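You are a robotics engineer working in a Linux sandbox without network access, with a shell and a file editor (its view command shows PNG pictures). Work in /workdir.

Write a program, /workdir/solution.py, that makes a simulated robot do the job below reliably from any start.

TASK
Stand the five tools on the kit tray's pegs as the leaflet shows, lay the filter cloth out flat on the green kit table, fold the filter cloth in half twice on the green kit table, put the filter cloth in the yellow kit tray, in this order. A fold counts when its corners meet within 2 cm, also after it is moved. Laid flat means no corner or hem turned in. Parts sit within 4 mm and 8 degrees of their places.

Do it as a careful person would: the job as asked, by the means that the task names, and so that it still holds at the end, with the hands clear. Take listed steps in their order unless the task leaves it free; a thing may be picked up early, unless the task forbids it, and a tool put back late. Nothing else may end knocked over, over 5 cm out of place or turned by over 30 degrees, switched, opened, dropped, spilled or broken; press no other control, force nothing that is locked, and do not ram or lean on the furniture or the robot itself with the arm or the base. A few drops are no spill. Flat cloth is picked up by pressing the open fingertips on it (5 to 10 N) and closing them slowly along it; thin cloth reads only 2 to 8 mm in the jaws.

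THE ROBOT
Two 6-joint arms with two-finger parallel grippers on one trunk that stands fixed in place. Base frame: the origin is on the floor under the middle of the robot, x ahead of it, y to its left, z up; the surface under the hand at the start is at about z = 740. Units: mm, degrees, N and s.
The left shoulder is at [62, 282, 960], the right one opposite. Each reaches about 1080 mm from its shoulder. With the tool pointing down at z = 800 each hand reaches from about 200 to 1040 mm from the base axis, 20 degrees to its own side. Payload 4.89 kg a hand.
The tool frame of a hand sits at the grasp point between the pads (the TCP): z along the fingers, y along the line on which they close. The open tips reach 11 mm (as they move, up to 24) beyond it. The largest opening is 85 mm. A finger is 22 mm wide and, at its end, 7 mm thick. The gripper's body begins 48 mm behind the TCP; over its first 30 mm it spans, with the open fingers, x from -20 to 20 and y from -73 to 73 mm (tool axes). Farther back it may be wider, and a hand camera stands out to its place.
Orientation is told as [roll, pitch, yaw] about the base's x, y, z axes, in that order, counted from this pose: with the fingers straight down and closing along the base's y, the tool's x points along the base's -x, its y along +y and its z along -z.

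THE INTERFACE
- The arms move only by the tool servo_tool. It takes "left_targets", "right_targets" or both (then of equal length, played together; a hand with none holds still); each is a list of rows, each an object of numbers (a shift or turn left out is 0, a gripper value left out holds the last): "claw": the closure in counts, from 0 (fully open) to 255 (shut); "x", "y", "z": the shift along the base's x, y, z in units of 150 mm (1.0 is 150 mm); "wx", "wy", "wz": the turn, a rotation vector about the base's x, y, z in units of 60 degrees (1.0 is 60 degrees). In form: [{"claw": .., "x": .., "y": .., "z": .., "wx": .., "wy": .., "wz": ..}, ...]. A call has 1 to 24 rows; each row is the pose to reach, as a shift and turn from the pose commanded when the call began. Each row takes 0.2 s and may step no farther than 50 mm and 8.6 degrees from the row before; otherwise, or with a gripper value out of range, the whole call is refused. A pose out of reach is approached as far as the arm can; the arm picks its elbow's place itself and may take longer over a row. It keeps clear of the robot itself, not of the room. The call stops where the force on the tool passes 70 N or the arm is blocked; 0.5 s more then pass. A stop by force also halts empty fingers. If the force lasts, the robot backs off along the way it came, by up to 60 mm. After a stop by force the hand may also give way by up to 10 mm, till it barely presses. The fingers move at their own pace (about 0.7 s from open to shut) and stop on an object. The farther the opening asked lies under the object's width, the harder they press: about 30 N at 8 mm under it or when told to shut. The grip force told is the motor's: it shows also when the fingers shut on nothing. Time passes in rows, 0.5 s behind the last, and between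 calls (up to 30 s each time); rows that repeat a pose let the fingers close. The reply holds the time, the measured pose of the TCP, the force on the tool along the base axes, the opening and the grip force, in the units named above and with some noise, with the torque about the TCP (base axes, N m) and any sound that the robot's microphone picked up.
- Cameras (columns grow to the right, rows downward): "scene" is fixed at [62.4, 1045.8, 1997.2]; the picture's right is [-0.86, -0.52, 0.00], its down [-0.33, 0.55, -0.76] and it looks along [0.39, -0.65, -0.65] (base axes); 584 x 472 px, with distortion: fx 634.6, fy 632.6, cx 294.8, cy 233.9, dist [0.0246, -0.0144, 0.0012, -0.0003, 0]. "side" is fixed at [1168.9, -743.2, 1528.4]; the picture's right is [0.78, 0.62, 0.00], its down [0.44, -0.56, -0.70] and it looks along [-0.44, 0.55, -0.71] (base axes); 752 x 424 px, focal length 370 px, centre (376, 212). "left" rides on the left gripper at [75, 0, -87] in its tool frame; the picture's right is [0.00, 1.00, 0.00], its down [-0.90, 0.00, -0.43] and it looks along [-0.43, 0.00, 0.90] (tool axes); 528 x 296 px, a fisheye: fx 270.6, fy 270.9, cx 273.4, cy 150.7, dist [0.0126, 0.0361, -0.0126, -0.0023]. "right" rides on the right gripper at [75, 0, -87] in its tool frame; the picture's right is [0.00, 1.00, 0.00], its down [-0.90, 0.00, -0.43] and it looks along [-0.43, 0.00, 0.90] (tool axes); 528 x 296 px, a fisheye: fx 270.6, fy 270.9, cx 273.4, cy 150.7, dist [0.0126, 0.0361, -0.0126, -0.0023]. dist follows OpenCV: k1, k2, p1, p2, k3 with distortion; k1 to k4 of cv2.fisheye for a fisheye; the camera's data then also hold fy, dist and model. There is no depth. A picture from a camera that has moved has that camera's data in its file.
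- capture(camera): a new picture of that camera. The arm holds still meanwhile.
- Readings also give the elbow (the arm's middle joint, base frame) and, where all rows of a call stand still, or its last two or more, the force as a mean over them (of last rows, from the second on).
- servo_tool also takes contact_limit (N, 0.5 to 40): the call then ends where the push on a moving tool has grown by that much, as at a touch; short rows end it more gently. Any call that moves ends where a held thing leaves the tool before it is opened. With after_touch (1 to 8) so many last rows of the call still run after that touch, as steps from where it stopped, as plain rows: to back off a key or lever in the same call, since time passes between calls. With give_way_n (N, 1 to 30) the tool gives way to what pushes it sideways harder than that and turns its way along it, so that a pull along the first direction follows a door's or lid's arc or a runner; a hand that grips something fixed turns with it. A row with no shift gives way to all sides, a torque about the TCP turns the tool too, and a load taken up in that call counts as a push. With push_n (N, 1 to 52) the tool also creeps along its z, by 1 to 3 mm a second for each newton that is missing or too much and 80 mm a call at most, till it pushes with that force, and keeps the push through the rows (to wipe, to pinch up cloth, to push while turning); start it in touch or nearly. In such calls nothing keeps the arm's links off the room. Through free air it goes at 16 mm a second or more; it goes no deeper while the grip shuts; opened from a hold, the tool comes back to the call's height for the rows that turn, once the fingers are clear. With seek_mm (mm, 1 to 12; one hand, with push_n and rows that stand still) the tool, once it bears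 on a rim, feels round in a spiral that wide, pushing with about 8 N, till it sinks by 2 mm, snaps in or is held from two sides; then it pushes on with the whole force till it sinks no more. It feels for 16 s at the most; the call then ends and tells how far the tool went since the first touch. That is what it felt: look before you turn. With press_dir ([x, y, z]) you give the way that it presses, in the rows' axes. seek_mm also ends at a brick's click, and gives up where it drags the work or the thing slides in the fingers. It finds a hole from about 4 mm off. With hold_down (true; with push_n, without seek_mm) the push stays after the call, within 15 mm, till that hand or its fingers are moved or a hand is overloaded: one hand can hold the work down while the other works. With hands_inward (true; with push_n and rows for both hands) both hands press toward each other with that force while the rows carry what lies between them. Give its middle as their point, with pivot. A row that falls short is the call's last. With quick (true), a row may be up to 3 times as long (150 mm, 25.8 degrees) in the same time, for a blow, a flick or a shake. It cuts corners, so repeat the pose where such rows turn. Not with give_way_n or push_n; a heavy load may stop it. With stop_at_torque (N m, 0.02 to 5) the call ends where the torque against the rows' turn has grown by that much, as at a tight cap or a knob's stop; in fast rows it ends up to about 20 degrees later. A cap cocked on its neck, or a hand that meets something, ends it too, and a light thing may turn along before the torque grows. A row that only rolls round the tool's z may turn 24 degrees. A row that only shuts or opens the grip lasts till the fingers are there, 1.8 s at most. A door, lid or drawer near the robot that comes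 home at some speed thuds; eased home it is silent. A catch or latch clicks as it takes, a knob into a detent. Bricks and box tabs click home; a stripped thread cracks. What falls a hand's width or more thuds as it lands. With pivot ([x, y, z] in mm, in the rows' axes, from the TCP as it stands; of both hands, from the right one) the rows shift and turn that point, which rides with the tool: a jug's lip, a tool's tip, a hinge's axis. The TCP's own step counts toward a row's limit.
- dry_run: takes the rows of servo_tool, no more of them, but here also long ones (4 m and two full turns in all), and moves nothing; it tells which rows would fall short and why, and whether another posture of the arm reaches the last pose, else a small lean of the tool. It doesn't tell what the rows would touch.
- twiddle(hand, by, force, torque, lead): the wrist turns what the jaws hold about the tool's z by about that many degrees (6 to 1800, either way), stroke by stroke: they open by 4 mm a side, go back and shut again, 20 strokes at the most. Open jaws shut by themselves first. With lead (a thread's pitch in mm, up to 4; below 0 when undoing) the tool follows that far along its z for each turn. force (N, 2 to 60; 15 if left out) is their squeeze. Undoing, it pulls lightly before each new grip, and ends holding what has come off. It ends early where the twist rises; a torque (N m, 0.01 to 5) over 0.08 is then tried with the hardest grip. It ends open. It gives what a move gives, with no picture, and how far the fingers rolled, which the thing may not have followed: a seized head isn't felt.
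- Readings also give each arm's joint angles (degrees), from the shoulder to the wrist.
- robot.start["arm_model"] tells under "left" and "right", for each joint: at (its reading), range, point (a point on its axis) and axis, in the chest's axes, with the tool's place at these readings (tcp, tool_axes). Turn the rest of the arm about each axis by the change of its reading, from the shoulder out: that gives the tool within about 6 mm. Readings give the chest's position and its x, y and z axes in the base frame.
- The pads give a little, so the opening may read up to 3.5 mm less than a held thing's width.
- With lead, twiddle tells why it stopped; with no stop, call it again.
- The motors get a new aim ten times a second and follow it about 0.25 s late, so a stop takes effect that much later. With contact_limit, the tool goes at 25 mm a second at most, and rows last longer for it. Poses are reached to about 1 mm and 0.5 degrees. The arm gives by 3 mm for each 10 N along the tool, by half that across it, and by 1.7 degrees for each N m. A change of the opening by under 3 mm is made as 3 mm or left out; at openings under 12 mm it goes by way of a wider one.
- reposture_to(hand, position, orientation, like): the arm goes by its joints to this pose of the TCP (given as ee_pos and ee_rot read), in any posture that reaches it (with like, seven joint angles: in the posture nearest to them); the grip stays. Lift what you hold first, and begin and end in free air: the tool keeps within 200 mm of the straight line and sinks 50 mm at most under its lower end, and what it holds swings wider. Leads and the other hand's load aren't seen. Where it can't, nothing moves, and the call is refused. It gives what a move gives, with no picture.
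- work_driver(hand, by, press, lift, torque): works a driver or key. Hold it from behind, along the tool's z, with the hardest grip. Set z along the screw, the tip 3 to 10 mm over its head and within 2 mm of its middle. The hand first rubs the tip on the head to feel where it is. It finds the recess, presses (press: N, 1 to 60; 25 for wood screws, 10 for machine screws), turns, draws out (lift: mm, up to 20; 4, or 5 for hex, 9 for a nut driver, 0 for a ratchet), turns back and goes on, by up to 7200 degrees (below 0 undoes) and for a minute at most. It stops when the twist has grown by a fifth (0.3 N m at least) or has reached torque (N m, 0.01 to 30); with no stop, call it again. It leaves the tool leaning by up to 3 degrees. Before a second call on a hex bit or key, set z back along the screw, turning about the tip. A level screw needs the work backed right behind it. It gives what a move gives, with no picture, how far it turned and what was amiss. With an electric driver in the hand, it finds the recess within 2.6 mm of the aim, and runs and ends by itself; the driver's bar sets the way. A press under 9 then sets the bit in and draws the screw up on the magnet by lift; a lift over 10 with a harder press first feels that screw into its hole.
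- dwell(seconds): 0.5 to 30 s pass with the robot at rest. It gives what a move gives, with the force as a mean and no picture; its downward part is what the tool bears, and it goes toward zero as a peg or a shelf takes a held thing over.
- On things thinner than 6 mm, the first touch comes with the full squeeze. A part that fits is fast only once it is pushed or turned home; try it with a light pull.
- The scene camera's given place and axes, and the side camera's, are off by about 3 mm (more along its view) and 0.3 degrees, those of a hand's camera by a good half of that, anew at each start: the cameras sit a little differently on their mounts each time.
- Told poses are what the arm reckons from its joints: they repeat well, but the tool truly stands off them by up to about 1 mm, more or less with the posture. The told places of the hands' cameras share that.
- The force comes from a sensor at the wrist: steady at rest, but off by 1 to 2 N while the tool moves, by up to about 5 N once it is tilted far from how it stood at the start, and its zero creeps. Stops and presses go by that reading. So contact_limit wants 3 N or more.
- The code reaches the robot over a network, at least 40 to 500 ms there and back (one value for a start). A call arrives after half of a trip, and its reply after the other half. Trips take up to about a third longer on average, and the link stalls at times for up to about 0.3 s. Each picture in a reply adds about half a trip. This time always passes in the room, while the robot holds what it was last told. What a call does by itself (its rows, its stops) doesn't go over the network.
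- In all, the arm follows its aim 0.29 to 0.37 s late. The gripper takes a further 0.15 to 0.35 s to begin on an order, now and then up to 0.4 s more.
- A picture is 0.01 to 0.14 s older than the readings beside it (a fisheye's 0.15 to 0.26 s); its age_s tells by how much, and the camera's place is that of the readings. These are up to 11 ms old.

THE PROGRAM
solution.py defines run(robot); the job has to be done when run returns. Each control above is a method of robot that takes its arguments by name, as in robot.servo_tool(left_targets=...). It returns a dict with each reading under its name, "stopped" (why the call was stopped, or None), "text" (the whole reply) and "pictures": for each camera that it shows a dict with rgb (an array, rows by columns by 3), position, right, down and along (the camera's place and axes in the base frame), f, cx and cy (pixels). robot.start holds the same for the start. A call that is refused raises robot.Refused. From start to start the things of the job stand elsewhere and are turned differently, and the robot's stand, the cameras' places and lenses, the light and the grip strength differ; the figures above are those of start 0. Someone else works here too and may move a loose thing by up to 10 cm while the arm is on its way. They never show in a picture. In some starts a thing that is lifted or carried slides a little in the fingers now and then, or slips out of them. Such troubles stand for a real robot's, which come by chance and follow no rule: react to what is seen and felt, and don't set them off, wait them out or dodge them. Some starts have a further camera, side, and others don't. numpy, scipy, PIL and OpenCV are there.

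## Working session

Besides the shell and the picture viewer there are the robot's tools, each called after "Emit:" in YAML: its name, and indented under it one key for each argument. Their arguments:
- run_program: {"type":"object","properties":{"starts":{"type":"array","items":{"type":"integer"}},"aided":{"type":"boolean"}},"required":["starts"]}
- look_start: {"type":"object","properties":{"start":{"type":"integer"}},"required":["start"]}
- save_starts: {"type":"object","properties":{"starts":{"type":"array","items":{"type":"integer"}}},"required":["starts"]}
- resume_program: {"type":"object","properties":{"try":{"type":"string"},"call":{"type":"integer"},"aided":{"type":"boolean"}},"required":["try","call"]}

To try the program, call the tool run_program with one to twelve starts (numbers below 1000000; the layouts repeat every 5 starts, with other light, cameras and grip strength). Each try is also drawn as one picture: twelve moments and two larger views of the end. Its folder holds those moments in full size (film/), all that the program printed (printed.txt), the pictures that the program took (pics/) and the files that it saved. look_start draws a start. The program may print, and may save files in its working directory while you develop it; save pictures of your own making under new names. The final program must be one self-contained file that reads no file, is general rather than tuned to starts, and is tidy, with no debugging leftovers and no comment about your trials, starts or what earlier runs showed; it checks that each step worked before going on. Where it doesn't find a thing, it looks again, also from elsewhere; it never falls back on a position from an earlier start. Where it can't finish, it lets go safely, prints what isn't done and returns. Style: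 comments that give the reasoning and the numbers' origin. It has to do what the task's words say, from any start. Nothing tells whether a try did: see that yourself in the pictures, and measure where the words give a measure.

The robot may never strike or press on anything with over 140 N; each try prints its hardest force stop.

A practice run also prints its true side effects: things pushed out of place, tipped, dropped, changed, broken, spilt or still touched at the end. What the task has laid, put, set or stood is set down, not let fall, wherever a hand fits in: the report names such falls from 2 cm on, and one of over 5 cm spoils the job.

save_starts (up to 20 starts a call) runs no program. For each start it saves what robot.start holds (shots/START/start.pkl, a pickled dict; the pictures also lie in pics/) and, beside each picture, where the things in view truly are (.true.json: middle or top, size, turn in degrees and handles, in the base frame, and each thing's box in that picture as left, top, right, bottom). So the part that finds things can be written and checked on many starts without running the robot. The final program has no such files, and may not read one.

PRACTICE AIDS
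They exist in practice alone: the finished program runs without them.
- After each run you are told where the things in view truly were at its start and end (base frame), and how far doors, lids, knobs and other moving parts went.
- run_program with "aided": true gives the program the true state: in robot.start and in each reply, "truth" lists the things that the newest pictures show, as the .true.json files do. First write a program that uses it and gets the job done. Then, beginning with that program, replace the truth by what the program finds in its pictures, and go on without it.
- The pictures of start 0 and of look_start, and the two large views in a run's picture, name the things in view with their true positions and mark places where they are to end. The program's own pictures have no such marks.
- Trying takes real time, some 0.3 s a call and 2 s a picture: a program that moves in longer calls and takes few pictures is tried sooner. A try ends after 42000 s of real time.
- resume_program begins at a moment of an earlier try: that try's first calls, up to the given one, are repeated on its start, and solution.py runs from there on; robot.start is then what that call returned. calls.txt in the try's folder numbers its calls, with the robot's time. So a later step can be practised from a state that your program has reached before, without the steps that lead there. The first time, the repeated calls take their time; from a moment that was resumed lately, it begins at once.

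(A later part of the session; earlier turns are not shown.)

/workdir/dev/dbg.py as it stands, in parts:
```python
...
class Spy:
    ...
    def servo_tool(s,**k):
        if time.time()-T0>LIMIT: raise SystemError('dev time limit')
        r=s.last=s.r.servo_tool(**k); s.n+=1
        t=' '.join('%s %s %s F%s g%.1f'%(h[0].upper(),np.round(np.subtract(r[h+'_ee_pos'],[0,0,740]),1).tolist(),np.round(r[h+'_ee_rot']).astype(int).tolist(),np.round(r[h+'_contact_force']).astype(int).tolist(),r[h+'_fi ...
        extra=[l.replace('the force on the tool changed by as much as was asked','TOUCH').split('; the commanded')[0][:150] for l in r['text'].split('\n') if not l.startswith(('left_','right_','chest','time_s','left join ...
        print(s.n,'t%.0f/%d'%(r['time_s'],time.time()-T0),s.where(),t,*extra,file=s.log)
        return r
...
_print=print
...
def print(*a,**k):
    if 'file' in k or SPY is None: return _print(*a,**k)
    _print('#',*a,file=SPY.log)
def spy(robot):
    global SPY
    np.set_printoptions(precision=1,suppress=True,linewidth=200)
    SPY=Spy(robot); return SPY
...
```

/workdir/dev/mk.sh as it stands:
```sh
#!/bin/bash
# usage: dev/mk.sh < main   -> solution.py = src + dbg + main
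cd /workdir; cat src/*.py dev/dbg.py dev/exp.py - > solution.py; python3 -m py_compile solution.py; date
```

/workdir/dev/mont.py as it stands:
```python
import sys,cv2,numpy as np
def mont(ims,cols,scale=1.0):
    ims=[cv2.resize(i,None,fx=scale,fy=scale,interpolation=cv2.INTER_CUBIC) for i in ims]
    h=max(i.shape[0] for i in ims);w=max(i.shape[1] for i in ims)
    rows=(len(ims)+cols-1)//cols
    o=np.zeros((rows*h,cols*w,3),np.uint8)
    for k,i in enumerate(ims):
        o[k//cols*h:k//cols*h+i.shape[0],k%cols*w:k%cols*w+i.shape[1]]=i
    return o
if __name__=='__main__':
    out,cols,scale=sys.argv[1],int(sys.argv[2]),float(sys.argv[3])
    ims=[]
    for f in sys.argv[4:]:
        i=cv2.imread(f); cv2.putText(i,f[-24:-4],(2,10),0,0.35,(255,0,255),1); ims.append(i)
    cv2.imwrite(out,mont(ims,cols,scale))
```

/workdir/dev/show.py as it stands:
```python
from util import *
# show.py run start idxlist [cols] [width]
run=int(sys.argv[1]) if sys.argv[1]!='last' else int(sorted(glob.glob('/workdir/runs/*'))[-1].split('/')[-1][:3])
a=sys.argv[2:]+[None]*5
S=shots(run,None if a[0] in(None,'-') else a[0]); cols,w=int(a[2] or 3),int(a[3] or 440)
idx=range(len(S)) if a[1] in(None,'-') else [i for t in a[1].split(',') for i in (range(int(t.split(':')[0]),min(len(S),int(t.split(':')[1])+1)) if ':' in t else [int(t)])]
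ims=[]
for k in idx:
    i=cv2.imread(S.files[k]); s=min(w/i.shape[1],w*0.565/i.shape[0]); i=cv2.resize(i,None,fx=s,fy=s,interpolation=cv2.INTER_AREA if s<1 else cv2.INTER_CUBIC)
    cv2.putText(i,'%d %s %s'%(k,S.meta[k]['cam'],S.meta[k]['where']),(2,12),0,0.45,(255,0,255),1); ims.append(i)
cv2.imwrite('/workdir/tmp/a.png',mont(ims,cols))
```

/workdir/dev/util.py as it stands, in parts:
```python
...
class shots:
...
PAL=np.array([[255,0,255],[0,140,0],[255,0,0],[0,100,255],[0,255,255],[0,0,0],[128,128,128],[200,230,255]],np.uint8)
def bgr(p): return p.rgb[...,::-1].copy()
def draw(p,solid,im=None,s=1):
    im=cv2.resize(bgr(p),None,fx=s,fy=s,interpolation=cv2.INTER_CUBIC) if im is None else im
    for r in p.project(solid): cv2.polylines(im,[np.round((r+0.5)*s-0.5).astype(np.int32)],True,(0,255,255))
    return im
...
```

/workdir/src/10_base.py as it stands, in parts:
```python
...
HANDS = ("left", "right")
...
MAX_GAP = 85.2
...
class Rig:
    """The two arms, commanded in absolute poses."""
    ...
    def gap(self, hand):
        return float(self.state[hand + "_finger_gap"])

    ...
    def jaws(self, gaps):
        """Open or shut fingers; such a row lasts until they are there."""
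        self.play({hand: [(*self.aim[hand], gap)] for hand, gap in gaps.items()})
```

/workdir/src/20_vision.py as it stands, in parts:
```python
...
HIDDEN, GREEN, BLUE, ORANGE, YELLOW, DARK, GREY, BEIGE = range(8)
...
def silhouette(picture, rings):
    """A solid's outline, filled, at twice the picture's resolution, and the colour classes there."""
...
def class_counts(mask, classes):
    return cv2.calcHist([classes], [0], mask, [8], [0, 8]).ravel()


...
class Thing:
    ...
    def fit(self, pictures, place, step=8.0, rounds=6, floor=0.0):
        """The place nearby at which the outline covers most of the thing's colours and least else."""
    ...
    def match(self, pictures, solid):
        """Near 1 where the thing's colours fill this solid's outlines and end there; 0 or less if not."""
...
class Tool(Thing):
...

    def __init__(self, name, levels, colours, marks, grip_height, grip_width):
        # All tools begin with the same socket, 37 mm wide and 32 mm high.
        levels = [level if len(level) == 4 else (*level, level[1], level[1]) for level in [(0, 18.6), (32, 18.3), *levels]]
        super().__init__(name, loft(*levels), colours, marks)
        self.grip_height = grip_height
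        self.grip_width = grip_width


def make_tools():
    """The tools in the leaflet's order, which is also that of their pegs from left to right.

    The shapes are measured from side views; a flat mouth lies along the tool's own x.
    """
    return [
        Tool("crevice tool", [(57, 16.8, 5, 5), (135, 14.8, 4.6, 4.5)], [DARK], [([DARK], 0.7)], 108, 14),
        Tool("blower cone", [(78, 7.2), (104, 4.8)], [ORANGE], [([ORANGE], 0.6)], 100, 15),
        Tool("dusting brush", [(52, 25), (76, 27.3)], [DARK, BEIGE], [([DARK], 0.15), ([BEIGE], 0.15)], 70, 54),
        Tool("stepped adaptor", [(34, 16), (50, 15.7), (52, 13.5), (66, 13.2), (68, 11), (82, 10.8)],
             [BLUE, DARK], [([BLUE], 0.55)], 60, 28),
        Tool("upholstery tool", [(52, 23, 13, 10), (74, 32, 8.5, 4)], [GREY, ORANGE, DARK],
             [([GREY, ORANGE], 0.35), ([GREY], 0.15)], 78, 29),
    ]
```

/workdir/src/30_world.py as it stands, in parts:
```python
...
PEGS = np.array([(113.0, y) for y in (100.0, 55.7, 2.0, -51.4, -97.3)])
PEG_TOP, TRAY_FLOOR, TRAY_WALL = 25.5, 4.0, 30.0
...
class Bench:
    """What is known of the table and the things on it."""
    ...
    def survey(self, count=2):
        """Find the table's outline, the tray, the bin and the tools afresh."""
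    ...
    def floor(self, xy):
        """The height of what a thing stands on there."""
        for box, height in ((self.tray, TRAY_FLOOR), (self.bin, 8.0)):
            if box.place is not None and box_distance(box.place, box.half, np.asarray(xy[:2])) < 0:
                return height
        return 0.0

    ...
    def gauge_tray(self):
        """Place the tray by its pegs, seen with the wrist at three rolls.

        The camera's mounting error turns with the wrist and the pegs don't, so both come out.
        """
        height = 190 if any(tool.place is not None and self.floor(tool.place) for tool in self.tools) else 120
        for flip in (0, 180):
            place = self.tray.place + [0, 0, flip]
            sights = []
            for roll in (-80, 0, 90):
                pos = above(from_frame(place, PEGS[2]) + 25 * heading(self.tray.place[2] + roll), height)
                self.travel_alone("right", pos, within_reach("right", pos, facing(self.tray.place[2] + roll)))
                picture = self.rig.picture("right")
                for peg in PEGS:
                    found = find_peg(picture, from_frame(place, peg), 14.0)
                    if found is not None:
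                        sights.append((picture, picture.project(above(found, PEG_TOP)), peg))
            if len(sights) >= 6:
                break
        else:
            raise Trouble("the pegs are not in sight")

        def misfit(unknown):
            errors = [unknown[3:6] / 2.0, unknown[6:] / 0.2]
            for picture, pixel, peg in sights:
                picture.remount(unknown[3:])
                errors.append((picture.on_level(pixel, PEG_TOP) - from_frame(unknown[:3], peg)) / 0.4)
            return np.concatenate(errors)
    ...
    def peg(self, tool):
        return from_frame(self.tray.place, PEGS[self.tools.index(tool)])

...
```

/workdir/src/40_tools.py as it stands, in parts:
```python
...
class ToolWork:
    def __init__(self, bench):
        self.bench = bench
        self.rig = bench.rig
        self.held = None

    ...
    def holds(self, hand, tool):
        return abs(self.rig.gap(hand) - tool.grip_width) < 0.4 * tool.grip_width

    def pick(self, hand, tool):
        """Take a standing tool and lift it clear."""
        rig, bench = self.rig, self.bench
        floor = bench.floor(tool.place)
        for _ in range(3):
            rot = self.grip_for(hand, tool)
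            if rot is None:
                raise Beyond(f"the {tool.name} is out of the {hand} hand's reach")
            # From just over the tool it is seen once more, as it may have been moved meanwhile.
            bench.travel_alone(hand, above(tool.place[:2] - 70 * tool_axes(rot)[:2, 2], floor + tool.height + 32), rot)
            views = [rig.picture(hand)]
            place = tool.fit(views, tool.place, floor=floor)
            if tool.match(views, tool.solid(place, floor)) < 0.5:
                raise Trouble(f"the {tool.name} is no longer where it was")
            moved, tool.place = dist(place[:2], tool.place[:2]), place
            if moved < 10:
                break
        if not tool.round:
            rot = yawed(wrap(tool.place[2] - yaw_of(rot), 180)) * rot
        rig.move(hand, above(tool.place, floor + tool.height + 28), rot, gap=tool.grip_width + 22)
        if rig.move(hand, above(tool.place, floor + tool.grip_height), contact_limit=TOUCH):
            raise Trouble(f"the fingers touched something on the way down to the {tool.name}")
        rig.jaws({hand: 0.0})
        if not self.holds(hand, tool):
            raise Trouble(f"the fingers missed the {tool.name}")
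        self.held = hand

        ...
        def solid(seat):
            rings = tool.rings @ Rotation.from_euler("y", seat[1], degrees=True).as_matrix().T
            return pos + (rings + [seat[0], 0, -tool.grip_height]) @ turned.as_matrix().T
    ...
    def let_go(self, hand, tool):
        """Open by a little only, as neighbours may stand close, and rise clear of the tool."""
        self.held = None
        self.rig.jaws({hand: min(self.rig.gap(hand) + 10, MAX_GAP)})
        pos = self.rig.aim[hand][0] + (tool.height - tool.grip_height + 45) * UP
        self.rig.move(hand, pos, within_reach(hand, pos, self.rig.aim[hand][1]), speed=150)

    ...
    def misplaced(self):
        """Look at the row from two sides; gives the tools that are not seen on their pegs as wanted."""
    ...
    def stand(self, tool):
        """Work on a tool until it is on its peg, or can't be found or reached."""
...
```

```bash
cd /workdir && sed -n 240,330p runs/009*/log.txt | grep -v PIC | cut -c1-150; python3 dev/show.py 24 - 21,20,37,38 2 640
```

```text
232 t358/1637 set_down<recover R [720.1,-122.2,78.3] [0,0,90] F[0,0,0] g24.5
233 t360/1646 set_down<recover R [719.8,-121.9,60.1] [0,0,90] F[0,0,1] g24.5 stopped in row 6 (right hand): the force on the tool changed by as much a
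234 t361/1651 jaws<let_go R [719.8,-121.9,60.1] [0,0,90] F[-1,0,1] g38.4
235 t362/1655 let_go<set_down R [719.9,-122.1,127.4] [0,0,90] F[0,-1,0] g38.4
236 t366/1667 look_over<survey L [729.0,200.0,289.5] [0,10,0] F[0,1,-1] g84.8 R [730.2,-418.9,289.9] [0,10,0] F[0,0,0] g85.2
239 t370/1678 look_over<survey L [769.4,380.5,269.4] [0,10,0] F[0,1,0] g84.8 R [700.1,-88.2,269.4] [0,10,0] F[1,0,0] g85.2
242 t375/1699 pick<put_on_peg L [599.6,419.7,249.9] [0,0,0] F[0,1,-1] g84.8 R [720.0,-121.2,113.7] [0,0,90] F[0,0,0] g85.2
244 t377/1706 pick<put_on_peg R [719.7,-122.7,112.4] [0,0,90] F[0,0,0] g58.5
245 t380/1714 pick<put_on_peg R [720.1,-122.9,60.4] [0,0,90] F[0,0,0] g58.5
246 t382/1721 jaws<pick R [719.9,-122.9,61.1] [0,0,90] F[0,0,2] g24.5
247 t383/1726 pick<put_on_peg R [719.8,-122.9,81.7] [0,0,90] F[0,0,-1] g24.5
249 t387/1747 carry<put_on_peg R [842.3,-451.4,107.8] [0,0,90] F[0,0,0] g0.0 stopped in row 14 (right hand): the held thing left the tool; the command
# stepped adaptor: stopped in row 14 (right hand): the held thing left the tool; the commanded pose is now the measured one
250 t388/1753 jaws<recover R [842.0,-451.1,108.2] [0,0,90] F[0,0,0] g12.1
251 t389/1757 recover<stand_all R [841.5,-451.1,180.2] [0,0,90] F[0,-1,-1] g12.1
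252 t393/1767 look_over<survey L [729.6,200.2,290.2] [0,10,0] F[0,1,0] g84.8 R [729.7,-420.2,290.0] [0,10,0] F[0,0,0] g85.2
255 t395/1779 look_over<survey L [769.0,380.3,270.1] [0,10,0] F[0,0,-1] g84.8 R [699.5,-89.2,270.3] [0,10,0] F[0,0,0] g85.2
258 t401/1798 pick<put_on_peg L [599.0,420.2,249.6] [0,0,0] F[0,1,0] g84.8 R [816.0,-420.9,117.9] [0,0,90] F[0,0,0] g85.2
260 t402/1804 pick<put_on_peg R [816.0,-420.7,116.0] [0,0,90] F[0,0,0] g58.5
261 t405/1810 pick<put_on_peg R [815.9,-421.0,64.2] [0,0,90] F[0,0,0] g58.5
262 t407/1817 jaws<pick R [816.0,-420.9,64.4] [0,0,90] F[0,0,0] g24.8
263 t408/1821 pick<put_on_peg R [815.8,-420.9,86.8] [0,0,90] F[0,0,-1] g24.5
265 t409/1831 carry<put_on_peg R [841.8,-451.3,108.1] [0,0,90] F[0,0,0] g24.5
# stepped adaptor seat [-2.5  3.   0. ] [-2.8  4.5 -1. ] peg [ 6.5 -1.3]
# stepped adaptor: the peg is no longer where it was
267 t413/1850 carry<set_down R [719.8,-119.8,111.9] [0,0,90] F[0,0,0] g24.5
268 t414/1854 set_down<recover R [719.5,-119.6,82.6] [0,0,90] F[0,0,0] g24.5
269 t416/1862 set_down<recover R [719.8,-119.6,60.4] [0,0,90] F[0,0,0] g24.5 stopped in row 6 (right hand): the force on the tool changed by as much a
270 t417/1867 jaws<let_go R [719.8,-119.6,60.4] [0,0,90] F[0,0,0] g38.4
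271 t419/1871 let_go<set_down R [719.3,-119.9,127.6] [0,0,90] F[0,0,-1] g38.4
272 t423/1882 look_over<survey L [729.1,199.8,289.6] [0,10,0] F[0,1,-1] g84.8 R [730.3,-418.9,290.1] [0,10,0] F[0,0,0] g84.8
275 t427/1898 look_over<survey L [769.5,378.2,269.4] [0,10,0] F[0,1,-1] g84.8 R [699.7,-91.5,270.5] [0,10,0] F[0,0,0] g84.8
278 t432/1916 gauge_tray<advance L [599.6,420.8,249.1] [0,0,0] F[1,1,-1] g84.8 R [925.0,-446.9,190.2] [0,0,-80] F[0,0,-1] g84.8
280 t435/1927 gauge_tray<advance R [945.7,-422.0,189.9] [0,0,0] F[0,0,0] g84.8
282 t438/1939 gauge_tray<advance R [921.4,-397.3,189.9] [0,0,90] F[0,0,0] g84.8
284 t442/1953 pick<put_on_peg R [719.7,-119.0,114.2] [0,0,90] F[0,0,0] g84.8
286 t444/1960 pick<put_on_peg R [720.6,-119.5,111.7] [0,0,90] F[0,0,0] g58.0
287 t446/1969 pick<put_on_peg R [720.6,-119.7,60.1] [0,0,90] F[0,0,0] g58.0
288 t449/1978 jaws<pick R [720.4,-119.4,60.6] [0,0,90] F[0,-1,3] g24.5
289 t450/1984 pick<put_on_peg R [720.3,-119.1,81.4] [0,0,90] F[0,0,-1] g24.5
291 t454/2005 carry<put_on_peg R [824.6,-435.1,107.8] [0,0,90] F[0,0,0] g0.0 stopped in row 14 (right hand): the held thing left the tool; the command
# stepped adaptor: stopped in row 14 (right hand): the held thing left the tool; the commanded pose is now the measured one
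292 t455/2010 jaws<recover R [824.7,-434.7,107.5] [0,0,90] F[0,0,0] g12.1
293 t456/2014 recover<stand_all R [824.6,-434.6,179.8] [0,0,90] F[0,0,0] g12.1
294 t460/2024 look_over<survey L [729.5,200.1,289.5] [0,10,0] F[1,0,-1] g84.8 R [730.4,-420.2,290.1] [0,10,0] F[0,0,0] g85.2
297 t463/2038 look_over<survey L [769.4,380.2,269.9] [0,10,0] F[0,0,-1] g84.8 R [700.4,-90.1,269.9] [0,10,0] F[0,0,0] g85.2
300 t468/2059 pick<put_on_peg L [599.7,420.3,249.8] [0,0,0] F[1,1,0] g84.8 R [816.6,-347.2,118.2] [0,0,90] F[0,0,0] g85.2
302 t470/2066 pick<put_on_peg R [816.3,-347.4,116.0] [0,0,90] F[0,0,0] g58.0
303 t473/2075 pick<put_on_peg R [816.7,-347.2,63.7] [0,0,90] F[0,0,0] g58.0
304 t474/2084 jaws<pick R [817.0,-347.4,64.4] [0,0,90] F[0,0,1] g24.5
305 t475/2089 pick<put_on_peg R [816.5,-347.4,85.5] [0,0,90] F[0,0,0] g24.5
307 t478/2100 carry<put_on_peg R [848.2,-452.6,107.4] [0,0,90] F[0,0,0] g24.5
# stepped adaptor seat [-1.8  1.5  0.5] [-2.   1.5  0.8] peg [ 0.6 -0.3]
309 t479/2110 put_on_peg<advance R [924.1,-476.8,97.6] [0,0,90] F[0,0,0] g24.5
310 t481/2117 put_on_peg<advance R [924.0,-477.0,86.1] [0,0,90] F[0,1,2] g24.5 stopped in row 5 (right hand): the force on the tool changed by as much
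311 t498/2227 put_on_peg<advance R [926.4,-483.4,85.7] [-1,0,90] F[3,2,6] g24.8 the right tool went since the first touch: [2.1, -6.4, -0.3]
# stepped adaptor: the stepped adaptor does not go onto its peg
312 t503/2251 carry<set_down R [718.1,-120.5,108.8] [1,0,90] F[0,0,0] g24.5
313 t504/2254 set_down<recover R [718.4,-120.6,78.9] [1,0,90] F[0,0,0] g24.5
314 t506/2262 set_down<recover R [718.3,-120.6,60.3] [1,0,90] F[0,0,1] g24.5 stopped in row 6 (right hand): the force on the tool changed by as much a
315 t507/2267 jaws<let_go R [718.2,-120.6,60.3] [1,0,90] F[0,0,0] g38.4
316 t509/2272 let_go<set_down R [717.7,-120.7,127.3] [1,0,90] F[0,0,0] g38.4
```

View /workdir/tmp/a.png

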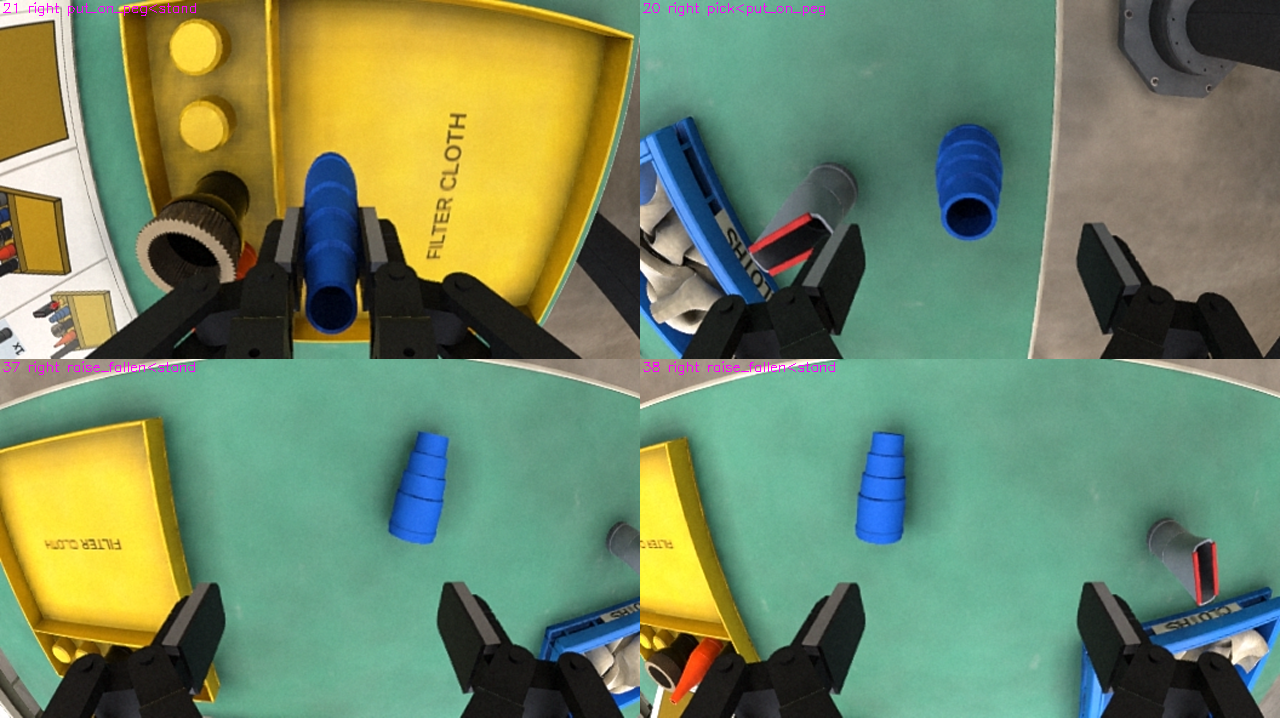

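```bash
cd /workdir && grep -A8 "^250 " runs/024*/log.txt | cut -c1-170
python3 - <<'E'
p='/workdir/src/20_vision.py'; s=open(p).read()
s=s.replace('''    def __init__(self, name, levels, colours, marks, grip_height, grip_width):''','''    def __init__(self, name, levels, colours, marks, grip_height, grip_width, soft=False):''')
s=s.replace('''        self.grip_width = grip_width
''','''        self.grip_width = grip_width
        self.soft = soft

    def opening(self, width):
        """The opening to ask for; a full squeeze would press a rubber socket oval, too narrow for its peg."""
        return width - 2.0 if self.soft else 0.0
''')
s=s.replace("[([BLUE], 0.55)], 60, 28),","[([BLUE], 0.55)], 60, 32, soft=True),")
open(p,'w').write(s)
p='/workdir/src/40_tools.py'; s=open(p).read()
s=s.replace('''        rig.jaws({hand: 0.0})
        if not self.holds(hand, tool):''','''        rig.jaws({hand: tool.opening(tool.grip_width)})
        if not self.holds(hand, tool):''')
s=s.replace('''        rig.jaws({hand: 0.0})
        if not 28 < rig.gap(hand) < 48:''','''        rig.jaws({hand: 0.0})
        if not (18 if tool.soft else 28) < rig.gap(hand) < 48:''')
open(p,'w').write(s)
p='/workdir/dev/dbg.py'; s=open(p).read()
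s=s.replace("F%s g%.1f'","F%s g%.1f/%.0f'").replace("r[h+'_finger_gap']) for h in HANDS","r[h+'_finger_gap'],r[h+'_grasp_force']) for h in HANDS")
open(p,'w').write(s)
E
dev/mk.sh <<'E'
LIMIT=1500
def run(robot):
    rig=Rig(spy(robot)); bench=Bench(rig); tw=ToolWork(bench)
    bench.survey(); bench.gauge_tray()
    pick=tw.pick
    def p2(hand,tool):
        pick(hand,tool)
        if tool.soft:
            tw.pick=pick
            for g in (32,31,29,30):
                rig.jaws({hand:38}); rig.jaws({hand:g}); _print(g,rig.gap(hand),rig.state[hand+'_grasp_force'])
    tw.pick=p2
    for t in bench.tools[3:]: tw.stand(t)
    _print([t.name for t in tw.misplaced()])
E
```

```text
250 t475/1870 feel_onto_peg<put_on_peg R [918.7,-479.8,84.9] [0,0,90] F[0,0,1] g22.4 stopped in row 4 (right hand): TOUCH
# tap (-3.2, 0) 24.899999999999977
# stepped adaptor: the stepped adaptor does not go onto its peg
251 t480/1896 carry<set_down R [780.0,-79.4,82.1] [0,0,90] F[1,0,0] g22.1
252 t482/1906 set_down<recover R [779.8,-79.9,58.8] [0,0,90] F[0,1,2] g22.4 stopped in row 6 (right hand): TOUCH
253 t484/1913 jaws<let_go R [779.8,-79.9,58.8] [0,0,90] F[0,1,1] g32.8
254 t486/1919 let_go<set_down R [779.5,-80.0,125.6] [0,0,90] F[0,-1,-1] g32.8
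255 t488/1929 pick<put_on_peg R [780.0,-79.9,114.0] [0,0,85] F[0,1,1] g85.3
256 PIC 32 right pick<put_on_peg [[887,219,9],[941,145,9],[999,251,25],[958,372,34]] 0.19 88.0
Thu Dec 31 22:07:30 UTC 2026
```

Emit:
resume_program:
  try: "runs/024_start5"
  call: 79
  aided: true

```text
start 5: the program crashed; ended at 201 s after 18 calls; force stops 0; side effects: none; picture: runs/025_start5/film.png
truly, at the start (base frame, mm): crevice tool middle [763.0, 327.0, 807.0], turned -56.0 degrees; blower cone middle [661.0, 285.0, 792.0], turned -100.0 degrees; dusting brush middle [749.0, 252.0, 778.0], turned -87.0 degrees; stepped adaptor middle [661.0, 145.0, 781.0], turned -68.0 degrees; upholstery tool middle [760.0, 167.0, 777.0], turned -64.0 degrees; filter cloth middle [940.0, 253.0, 772.0], its own corners [[887.0, 219.0, 749.0], [941.0, 145.0, 749.0], [999.0, 251.0, 765.0], [958.0, 372.0, 774.0]], 19% lying open; green kit table top [965.0, -100.0, 740.0], turned -90.0 degrees; yellow kit tray top [762.0, -425.0, 744.0], turned -90.0 degrees
truly, at the end (base frame, mm): crevice tool middle [918.0, -325.0, 811.0], turned -89.0 degrees; blower cone middle [918.0, -370.0, 796.0], turned -95.0 degrees; dusting brush middle [918.0, -423.0, 782.0], turned -12.0 degrees; stepped adaptor middle [661.0, 145.0, 781.0], turned -68.0 degrees; upholstery tool middle [760.0, 167.0, 777.0], turned -64.0 degrees; filter cloth middle [940.0, 253.0, 772.0], its own corners [[887.0, 219.0, 749.0], [941.0, 145.0, 749.0], [999.0, 251.0, 765.0], [958.0, 372.0, 774.0]], 19% lying open; green kit table top [965.0, -100.0, 740.0], turned -90.0 degrees; yellow kit tray top [763.0, -425.0, 744.0], turned -90.0 degrees; kit tray middle [805.0, -425.0, 755.0], turned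 -90.0 degrees; tool kit leaflet middle [1130.0, -370.0, 873.0], turned -94.0 degrees
Traceback (most recent call last):
  File "solution.py", line 1915, in run
    bench.survey(); bench.gauge_tray()
                    ~~~~~~~~~~~~~~~~^^
  File "solution.py", line 779, in gauge_tray
    raise Trouble("the pegs are not in sight")
<run_path>.Trouble: the pegs are not in sight
```

```bash
cd /workdir && grep -v PIC runs/025*/log.txt | cut -c1-150 | tail -75
```

```text
1 t171/599 look_over<survey L [729.7,200.5,290.2] [0,10,0] F[0,0,1] g84.8/0 R [730.0,-420.7,290.2] [0,10,0] F[0,0,-1] g84.8/0
4 t174/617 look_over<survey L [768.9,380.9,270.5] [0,10,0] F[0,0,1] g84.8/0 R [699.9,-90.0,270.2] [0,10,0] F[0,0,0] g84.8/0
7 t179/641 gauge_tray L [579.2,460.6,250.2] [0,0,0] F[0,0,1] g84.8/0 R [920.0,-449.4,190.8] [0,0,-80] F[0,0,0] g84.8/0
9 t183/655 gauge_tray R [940.3,-423.8,189.7] [0,0,0] F[0,0,0] g84.8/0
11 t187/671 gauge_tray R [915.5,-399.0,190.6] [0,0,90] F[0,1,0] g84.8/0
13 t193/695 gauge_tray R [693.4,-453.1,190.8] [0,0,-80] F[1,1,1] g84.8/0
15 t196/709 gauge_tray R [714.4,-428.6,190.9] [0,0,1] F[1,0,0] g84.8/0
17 t200/726 gauge_tray R [689.0,-403.4,190.6] [0,0,90] F[0,0,0] g84.8/0
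```

```bash
cd /workdir && python3 - <<'E'
p='/workdir/src/30_world.py'; s=open(p).read()
s=s.replace('''        height = 190 if any(tool.place is not None and self.floor(tool.place) for tool in self.tools) else 120
''','''        in_tray = sum(tool.place is not None and self.floor(tool.place) == TRAY_FLOOR for tool in self.tools)
        height = 190 if in_tray else 120
''')
s=s.replace("            if len(sights) >= 6:\n","            if len(sights) >= max(len(PEGS) - in_tray, 1):\n")
s=s.replace('''            errors = [unknown[3:6] / 2.0, unknown[6:] / 0.2]
''','''            # What is known beforehand, over its spread: the tray's yaw and the mounting error.
            errors = [(unknown[2:] - np.r_[place[2], self.rig.mount_error["right"]]) / [2, 2, 2, 2, 0.2, 0.2, 0.2]]
''')
open(p,'w').write(s)
p='/workdir/src/40_tools.py'; s=open(p).read()
s=s.replace("self.rig.jaws({hand: min(self.rig.gap(hand) + 10, MAX_GAP)})","self.rig.jaws({hand: min(max(self.rig.gap(hand), tool.grip_width) + 10, MAX_GAP)})")
open(p,'w').write(s)
E
dev/mk.sh <<'E'
LIMIT=900
def run(robot):
    rig=Rig(spy(robot)); bench=Bench(rig); tw=ToolWork(bench)
    bench.survey(); bench.gauge_tray(); _print(bench.tray.place,rig.mount_error)
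    pick=tw.pick
    def p2(hand,tool):
        pick(hand,tool)
        if tool.soft:
            tw.pick=pick
            for g in (32,31,29,30):
                rig.jaws({hand:38}); rig.jaws({hand:g}); _print(g,rig.gap(hand),rig.state[hand+'_grasp_force'])
    tw.pick=p2
    for t in bench.tools[3:]: tw.stand(t)
    _print([t.name for t in tw.misplaced()])
E
```

```text
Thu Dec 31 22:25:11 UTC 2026
```

Emit:
resume_program:
  try: "runs/024_start5"
  call: 79
  aided: true

```text
start 5: the program crashed; ended at 413 s after 134 calls; force stops 0; side effects: none; picture: runs/026_start5/film.png
truly, at the start (base frame, mm): crevice tool middle [763.0, 327.0, 807.0], turned -56.0 degrees; blower cone middle [661.0, 285.0, 792.0], turned -100.0 degrees; dusting brush middle [749.0, 252.0, 778.0], turned -87.0 degrees; stepped adaptor middle [661.0, 145.0, 781.0], turned -68.0 degrees; upholstery tool middle [760.0, 167.0, 777.0], turned -64.0 degrees; filter cloth middle [940.0, 253.0, 772.0], its own corners [[887.0, 219.0, 749.0], [941.0, 145.0, 749.0], [999.0, 251.0, 765.0], [958.0, 372.0, 774.0]], 19% lying open; green kit table top [965.0, -100.0, 740.0], turned -90.0 degrees; yellow kit tray top [762.0, -425.0, 744.0], turned -90.0 degrees
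truly, at the end (base frame, mm): crevice tool middle [918.0, -325.0, 811.0], turned -89.0 degrees; blower cone middle [918.0, -370.0, 796.0], turned -95.0 degrees; dusting brush middle [918.0, -423.0, 782.0], turned -12.0 degrees; stepped adaptor middle [918.0, -483.0, 797.0], turned -66.0 degrees; upholstery tool middle [760.0, 167.0, 777.0], turned -64.0 degrees; filter cloth middle [940.0, 253.0, 772.0], its own corners [[887.0, 219.0, 749.0], [941.0, 145.0, 749.0], [999.0, 251.0, 765.0], [958.0, 372.0, 774.0]], 19% lying open; green kit table top [965.0, -100.0, 740.0], turned -90.0 degrees; yellow kit tray top [763.0, -425.0, 744.0], turned -90.0 degrees; cloth bin middle [963.0, 254.0, 762.0], turned -80.0 degrees; kit tray middle [805.0, -425.0, 755.0], turned -90.0 degrees
[ 806.  -427.9    0.2] {'left': array([0., 0., 0., 0., 0., 0.]), 'right': array([ 1.4,  3. , -3.9,  0.1,  0. ,  0. ])}
32 32.5 2.3
31 31.2 4.7
29 30.4 5.3
30 39.5 0.0
Traceback (most recent call last):
  File "solution.py", line 1926, in run
    for t in bench.tools[3:]: tw.stand(t)
                              ~~~~~~~~^^^
  File "solution.py", line 1139, in stand
    return self.put_on_peg(tool)
           ~~~~~~~~~~~~~~~^^^^^^
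  File "solution.py", line 969, in put_on_peg
    self.pick("right", tool)
    ~~~~~~~~~^^^^^^^^^^^^^^^
  File "solution.py", line 885, in pick
    bench.travel_alone(hand, above(tool.place[:2] - 70 * tool_axes(rot)[:2, 2], floor + tool.height + 32), rot)
    ~~~~~~~~~~~~~~~~~~^^^^^^^^^^^^^^^^^^^^^^^^^^^^^^^^^^^^^^^^^^^^^^^^^^^^^^^^^^^^^^^^^^^^^^^^^^^^^^^^^^^^^^^^^
  File "solution.py", line 637, in travel_alone
    self.travel({hand: (pos, rot), other: PARKED[other]}, gap, lowest)
    ~~~~~~~~~~~^^^^^^^^^^^^^^^^^^^^^^^^^^^^^^^^^^^^^^^^^^^^^^^^^^^^^^^
  File "solution.py", line 625, in travel
    stopped = self.rig.follow({hand: self.route(hand, *goal, lowest) for hand, goal in goals.items()}, gap=gap)
  File "solution.py", line 208, in follow
    return self.play(rows, **options)
           ~~~~~~~~~^^^^^^^^^^^^^^^^^
  File "solution.py", line 177, in play
    self.state = self.robot.servo_tool(**targets, **options)
                 ~~~~~~~~~~~~~~~~~~~~~^^^^^^^^^^^^^^^^^^^^^^
  File "solution.py", line 1843, in servo_tool
    if time.time()-T0>LIMIT: raise SystemError('dev time limit')
                             ^^^^^^^^^^^^^^^^^^^^^^^^^^^^^^^^^^^
SystemError: dev time limit
```

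```bash
cd /workdir && grep -v PIC runs/026*/log.txt | cut -c1-150 | tail -75
```

```text
# tap (0, 0) 25.700000000000045
31 t230/238 feel_onto_peg<put_on_peg R [918.6,-477.4,89.3] [0,0,90] F[1,0,0] g31.2/4
32 t232/248 feel_onto_peg<put_on_peg R [918.5,-477.7,82.8] [0,0,90] F[0,0,1] g30.7/6 stopped in row 4 (right hand): TOUCH
# tap (1.6, 0) 22.799999999999955
33 t233/256 feel_onto_peg<put_on_peg R [919.9,-480.0,85.9] [0,-1,91] F[0,1,0] g30.7/5
34 t235/264 feel_onto_peg<put_on_peg R [920.0,-480.0,82.8] [0,-1,91] F[0,0,0] g30.7/6 stopped in row 4 (right hand): TOUCH
# tap (-1.6, 0) 22.799999999999955
35 t236/271 feel_onto_peg<put_on_peg R [917.0,-478.2,86.0] [0,0,90] F[0,1,0] g30.7/5
36 t238/279 feel_onto_peg<put_on_peg R [917.4,-478.4,81.2] [0,0,90] F[0,0,0] g34.1/15 stopped in row 4 (right hand): TOUCH
# tap (0.8, 1.4) 21.200000000000045
37 t239/284 feel_onto_peg<put_on_peg R [920.6,-478.9,84.5] [0,0,90] F[0,0,0] g34.3/21
38 t240/292 feel_onto_peg<put_on_peg R [920.4,-478.8,81.6] [0,0,90] F[-1,1,0] g34.3/21 stopped in row 3 (right hand): TOUCH
# tap (-0.8, -1.4) 21.600000000000023
39 t242/298 feel_onto_peg<put_on_peg R [920.3,-478.9,84.7] [0,0,90] F[0,0,0] g34.3/21
40 t243/306 feel_onto_peg<put_on_peg R [920.6,-477.9,81.7] [0,0,90] F[-1,1,0] g34.3/21 stopped in row 4 (right hand): TOUCH
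# tap (0.8, -1.4) 21.700000000000045
41 t245/312 feel_onto_peg<put_on_peg R [918.4,-480.4,84.9] [0,-1,91] F[0,1,-1] g34.3/21
42 t246/320 feel_onto_peg<put_on_peg R [918.4,-479.7,79.3] [0,-1,91] F[0,0,1] g34.3/21 stopped in row 4 (right hand): TOUCH
# tap (-0.8, 1.4) 19.299999999999955
43 t248/328 jaws<let_go R [918.4,-479.7,79.3] [0,-1,91] F[0,0,1] g44.5/0
44 t249/334 let_go<put_on_peg R [918.3,-480.1,145.8] [0,-1,91] F[1,0,0] g44.5/0
45 t254/347 pick<put_on_peg R [753.0,162.1,106.2] [0,-5,26] F[0,0,0] g84.8/0
# upholstery tool: the upholstery tool is no longer where it was
47 t256/355 jaws<withdraw R [753.0,162.0,106.0] [0,-5,26] F[0,0,0] g84.8/0
48 t258/359 withdraw<recover R [749.3,160.2,170.4] [0,-5,26] F[0,0,0] g84.8/0
49 t262/372 look_over<survey L [729.6,201.3,289.9] [0,10,0] F[-1,0,1] g84.8/0 R [730.7,-418.9,289.6] [0,10,0] F[-1,1,0] g84.8/0
52 t266/389 look_over<survey L [769.5,382.4,270.2] [0,10,0] F[0,0,1] g84.8/0 R [700.2,-88.0,270.0] [0,10,0] F[0,1,0] g84.8/0
55 t272/410 pick<put_on_peg L [579.8,458.0,249.7] [0,0,0] F[0,0,1] g84.8/0 R [753.3,159.8,105.8] [0,-5,26] F[0,1,1] g84.8/0
# upholstery tool: the upholstery tool is no longer where it was
57 t274/419 jaws<withdraw R [752.7,160.2,106.1] [0,-5,26] F[0,2,2] g84.8/0
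58 t276/423 withdraw<recover R [749.3,158.7,170.0] [0,-5,26] F[0,0,-1] g84.8/0
59 t281/437 look_over<survey L [729.3,201.4,290.8] [0,10,0] F[0,0,1] g84.8/0 R [729.5,-418.1,290.2] [0,10,0] F[0,0,0] g84.8/0
62 t285/454 look_over<survey L [769.7,380.1,270.6] [0,10,0] F[0,0,1] g84.8/0 R [700.3,-91.7,270.6] [0,10,0] F[0,1,1] g84.8/0
65 t290/471 pick<put_on_peg L [579.2,459.7,250.1] [0,0,0] F[0,0,1] g84.8/0 R [753.1,160.7,105.8] [0,-5,26] F[0,0,0] g84.8/0
# upholstery tool: the upholstery tool is no longer where it was
67 t292/477 jaws<withdraw R [752.9,160.6,106.3] [0,-5,26] F[0,-1,1] g84.8/0
68 t293/482 withdraw<recover R [748.9,159.2,170.2] [0,-5,26] F[0,0,0] g84.8/0
69 t298/497 look_over<survey L [729.2,201.1,290.5] [0,10,0] F[0,0,2] g84.8/0 R [730.7,-418.5,289.9] [0,10,0] F[0,0,0] g84.8/0
72 t302/515 look_over<survey L [769.4,381.8,270.2] [0,10,0] F[0,-1,2] g84.8/0 R [699.7,-92.3,270.2] [0,10,0] F[0,0,0] g84.8/0
75 t308/537 pick<put_on_peg L [579.2,461.4,249.6] [0,0,0] F[0,0,1] g84.8/0 R [752.7,162.9,106.2] [0,-5,26] F[0,1,0] g84.8/0
# upholstery tool: the upholstery tool is no longer where it was
77 t311/546 jaws<withdraw R [752.6,163.7,106.0] [0,-5,27] F[0,0,1] g84.8/0
78 t312/551 withdraw<recover R [749.3,162.0,170.3] [0,-5,27] F[0,1,0] g84.8/0
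79 t317/566 look_over<survey L [729.8,200.4,290.0] [0,10,0] F[-1,0,1] g84.8/0 R [729.9,-420.2,289.7] [0,10,0] F[0,0,1] g84.8/0
82 t321/581 look_over<survey L [769.3,380.2,270.2] [0,10,0] F[0,0,1] g84.8/0 R [699.3,-89.0,269.3] [0,10,0] F[0,0,-1] g84.8/0
85 t327/603 pick<put_on_peg L [580.3,458.8,250.0] [0,0,0] F[0,0,2] g84.8/0 R [752.9,160.6,105.6] [0,-5,27] F[1,0,1] g84.8/0
# upholstery tool: the upholstery tool is no longer where it was
87 t329/612 jaws<withdraw R [752.6,161.7,106.1] [0,-5,27] F[1,0,1] g84.8/0
88 t331/617 withdraw<recover R [749.3,159.4,169.7] [0,-5,27] F[1,0,0] g84.8/0
89 t336/632 look_over<survey L [729.6,199.7,289.7] [0,10,0] F[-1,0,1] g84.8/0 R [729.6,-420.4,289.8] [0,10,0] F[0,0,0] g84.8/0
92 t340/650 look_over<survey L [769.3,378.9,270.4] [0,10,0] F[0,0,1] g84.8/0 R [699.6,-90.2,270.3] [0,10,0] F[0,0,0] g84.8/0
95 t345/670 pick<put_on_peg L [579.1,459.1,249.9] [0,0,0] F[0,0,2] g84.8/0 R [752.3,162.1,105.5] [0,-5,26] F[1,1,0] g84.8/0
# upholstery tool: the upholstery tool is no longer where it was
97 t347/676 jaws<withdraw R [752.2,162.0,105.5] [0,-5,26] F[2,0,0] g84.8/0
98 t349/682 withdraw<recover R [748.7,160.2,170.0] [0,-5,26] F[0,0,0] g84.8/0
99 t354/697 look_over<survey L [729.1,201.5,290.2] [0,10,0] F[0,0,1] g84.8/0 R [730.1,-418.7,289.9] [0,10,0] F[0,0,1] g84.8/0
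102 t358/715 look_over<survey L [770.5,377.7,269.9] [0,10,0] F[0,0,1] g84.8/0 R [699.2,-91.7,270.2] [0,10,0] F[0,1,-1] g84.8/0
105 t362/734 pick<put_on_peg L [579.6,460.1,249.9] [0,0,0] F[0,0,0] g84.8/0 R [753.4,161.7,106.1] [0,-5,27] F[0,0,0] g84.8/0
# upholstery tool: the upholstery tool is no longer where it was
107 t365/744 jaws<withdraw R [752.9,162.6,106.0] [0,-5,27] F[0,0,0] g84.8/0
108 t367/749 withdraw<recover R [749.3,160.3,169.4] [0,-5,27] F[1,0,1] g84.8/0
109 t372/764 look_over<survey L [730.5,201.1,290.3] [0,10,0] F[-1,0,2] g84.8/0 R [729.6,-420.9,290.3] [0,10,0] F[0,1,0] g84.8/0
112 t376/782 look_over<survey L [770.8,379.7,270.2] [0,10,0] F[0,0,1] g84.8/0 R [700.0,-91.9,269.9] [0,10,0] F[-1,1,0] g84.8/0
115 t382/804 pick<put_on_peg L [580.2,460.1,249.9] [0,0,0] F[0,0,1] g84.8/0 R [753.2,160.9,105.6] [0,-5,27] F[1,0,0] g84.8/0
# upholstery tool: the upholstery tool is no longer where it was
117 t384/814 jaws<withdraw R [752.8,161.5,105.5] [0,-5,27] F[0,0,0] g84.8/0
118 t386/818 withdraw<recover R [749.3,159.7,169.3] [0,-5,27] F[1,0,0] g84.8/0
119 t391/833 look_over<survey L [730.1,200.7,290.1] [0,10,0] F[0,0,1] g84.8/0 R [730.2,-419.4,289.6] [0,10,0] F[0,0,0] g84.8/0
122 t395/850 look_over<survey L [769.7,380.8,269.8] [0,10,0] F[0,0,1] g84.8/0 R [699.7,-90.6,269.9] [0,10,0] F[0,0,-1] g84.8/0
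125 t400/870 pick<put_on_peg L [579.8,460.7,250.1] [0,0,0] F[0,0,1] g84.8/0 R [753.1,161.7,105.8] [0,-5,28] F[0,0,0] g84.8/0
# upholstery tool: the upholstery tool is no longer where it was
127 t402/876 jaws<withdraw R [753.0,162.1,105.8] [0,-5,28] F[1,0,0] g84.8/0
128 t403/881 withdraw<recover R [749.4,159.6,169.8] [0,-5,28] F[1,1,0] g84.8/0
129 t407/892 look_over<survey L [729.4,200.3,290.0] [0,10,0] F[0,0,2] g84.8/0 R [729.4,-421.1,289.8] [0,10,0] F[0,0,0] g84.8/0
132 t412/909 look_over<survey L [770.2,379.5,270.2] [0,10,0] F[0,0,1] g84.8/0 R [699.9,-92.1,269.8] [0,10,0] F[-1,0,0] g84.8/0
```

```bash
cd /workdir && sed -n 12,34p runs/026*/log.txt | cut -c1-150; cat > tmp/t3.py <<'E'
import sys; sys.path.insert(0,'/workdir/dev')
from util import *
S=shots(26); T=make_tools()
for i,m in enumerate(S.meta[:11]): print(i,m['where'],[(t['name'][:5],t['centre'],t.get('tilt')) for t in m['truth'] if t['name'][:4] in('step','upho')])
p=S[9]; t=T[4]
pl=t.fit([p],[760,167,26]); print(pl,t.match([p],t.solid(pl)),class_counts(*silhouette(p,t.solid(pl))))
cv2.imwrite('tmp/a.png',mont([draw(p,t.solid(pl)),PAL[p.classes],bgr(S[8]),bgr(S[11])],2))
E
python3 tmp/t3.py
```

```text
12 PIC 6 right gauge_tray [[887,219,9],[941,145,9],[999,251,25],[958,372,34]] 0.19 88.0
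13 t196/95 pick<p2 R [660.0,143.8,114.3] [0,0,88] F[0,0,-1] g85.3/0
14 PIC 7 right pick<p2 [[887,219,9],[941,145,9],[999,251,25],[958,372,34]] 0.19 88.0
15 t199/107 pick<p2 R [662.3,149.5,110.4] [0,0,88] F[0,0,1] g54.1/0
16 t202/117 pick<p2 R [661.9,148.0,59.9] [0,0,88] F[0,1,0] g54.1/0
17 t203/123 jaws<pick R [661.9,148.1,60.2] [0,0,88] F[0,1,1] g31.2/4
18 t205/130 jaws<p2 R [661.9,148.1,60.2] [0,0,88] F[0,1,0] g38.0/0
19 t207/137 jaws<p2 R [661.8,148.1,60.3] [0,0,88] F[1,1,0] g32.5/2 stopped in row 1 (right hand): the held thing left the tool
20 t208/143 jaws<p2 R [661.9,148.1,60.4] [0,0,88] F[1,1,0] g38.5/0
21 t210/148 jaws<p2 R [661.9,148.0,60.2] [0,0,88] F[1,1,1] g31.2/5
22 t211/154 jaws<p2 R [661.9,148.0,60.3] [0,0,88] F[1,1,0] g37.7/0
23 t213/161 jaws<p2 R [661.9,148.0,60.5] [0,0,88] F[0,1,1] g30.4/5
24 t214/167 jaws<p2 R [661.9,148.1,59.8] [0,0,88] F[1,0,0] g38.0/0
25 t216/174 jaws<p2 R [661.9,148.2,60.3] [0,0,88] F[1,0,0] g39.5/0 stopped in row 1 (right hand): the held thing left the tool
26 t222/198 carry<put_on_peg R [815.4,-324.8,113.6] [0,0,90] F[1,0,0] g31.2/4
27 t224/209 carry<put_on_peg R [843.7,-454.3,110.7] [0,0,90] F[0,1,0] g31.2/4
28 PIC 8 right put_on_peg<stand [[887,219,9],[941,145,9],[999,251,25],[958,372,34]] 0.19 88.0
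# stepped adaptor seat [-2.   2.2] 0.9591053176748321
# stepped adaptor peg [0.5 2. ]
29 t227/222 feel_onto_peg<put_on_peg R [919.0,-478.5,105.6] [0,0,90] F[0,1,-1] g31.2/4
30 t229/233 feel_onto_peg<put_on_peg R [919.5,-479.0,85.7] [0,0,90] F[0,1,0] g31.2/4 stopped in row 7 (right hand): TOUCH
# tap (0, 0) 25.700000000000045
31 t230/238 feel_onto_peg<put_on_peg R [918.6,-477.4,89.3] [0,0,90] F[1,0,0] g31.2/4
0 look_over<survey [('stepp', [661.0, 145.0, 781.0], 0), ('uphol', [760.0, 167.0, 777.0], 0)]
1 look_over<survey [('stepp', [661.0, 145.0, 781.0], 0), ('uphol', [760.0, 167.0, 777.0], 0)]
2 look_over<survey [('stepp', [661.0, 145.0, 781.0], 0), ('uphol', [760.0, 167.0, 777.0], 0)]
3 look_over<survey [('stepp', [661.0, 145.0, 781.0], 0), ('uphol', [760.0, 167.0, 777.0], 0)]
4 gauge_tray [('stepp', [661.0, 145.0, 781.0], 0), ('uphol', [760.0, 167.0, 777.0], 0)]
5 gauge_tray [('stepp', [661.0, 145.0, 781.0], 0), ('uphol', [760.0, 167.0, 777.0], 0)]
6 gauge_tray [('stepp', [661.0, 145.0, 781.0], 0), ('uphol', [760.0, 167.0, 777.0], 0)]
7 pick<p2 [('stepp', [661.0, 145.0, 781.0], 0), ('uphol', [760.0, 167.0, 777.0], 0)]
8 put_on_peg<stand [('stepp', [843.0, -457.0, 831.0], 0), ('uphol', [760.0, 167.0, 777.0], 0)]
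9 pick<put_on_peg [('stepp', [918.0, -483.0, 797.0], 9), ('uphol', [760.0, 167.0, 777.0], 0)]
10 look_over<survey [('stepp', [918.0, -483.0, 797.0], 9), ('uphol', [760.0, 167.0, 777.0], 0)]
[761.  169.   25.1] 0.0 [    0.  1145.     0.  5236.     0. 11376.  1784.   505.]
```

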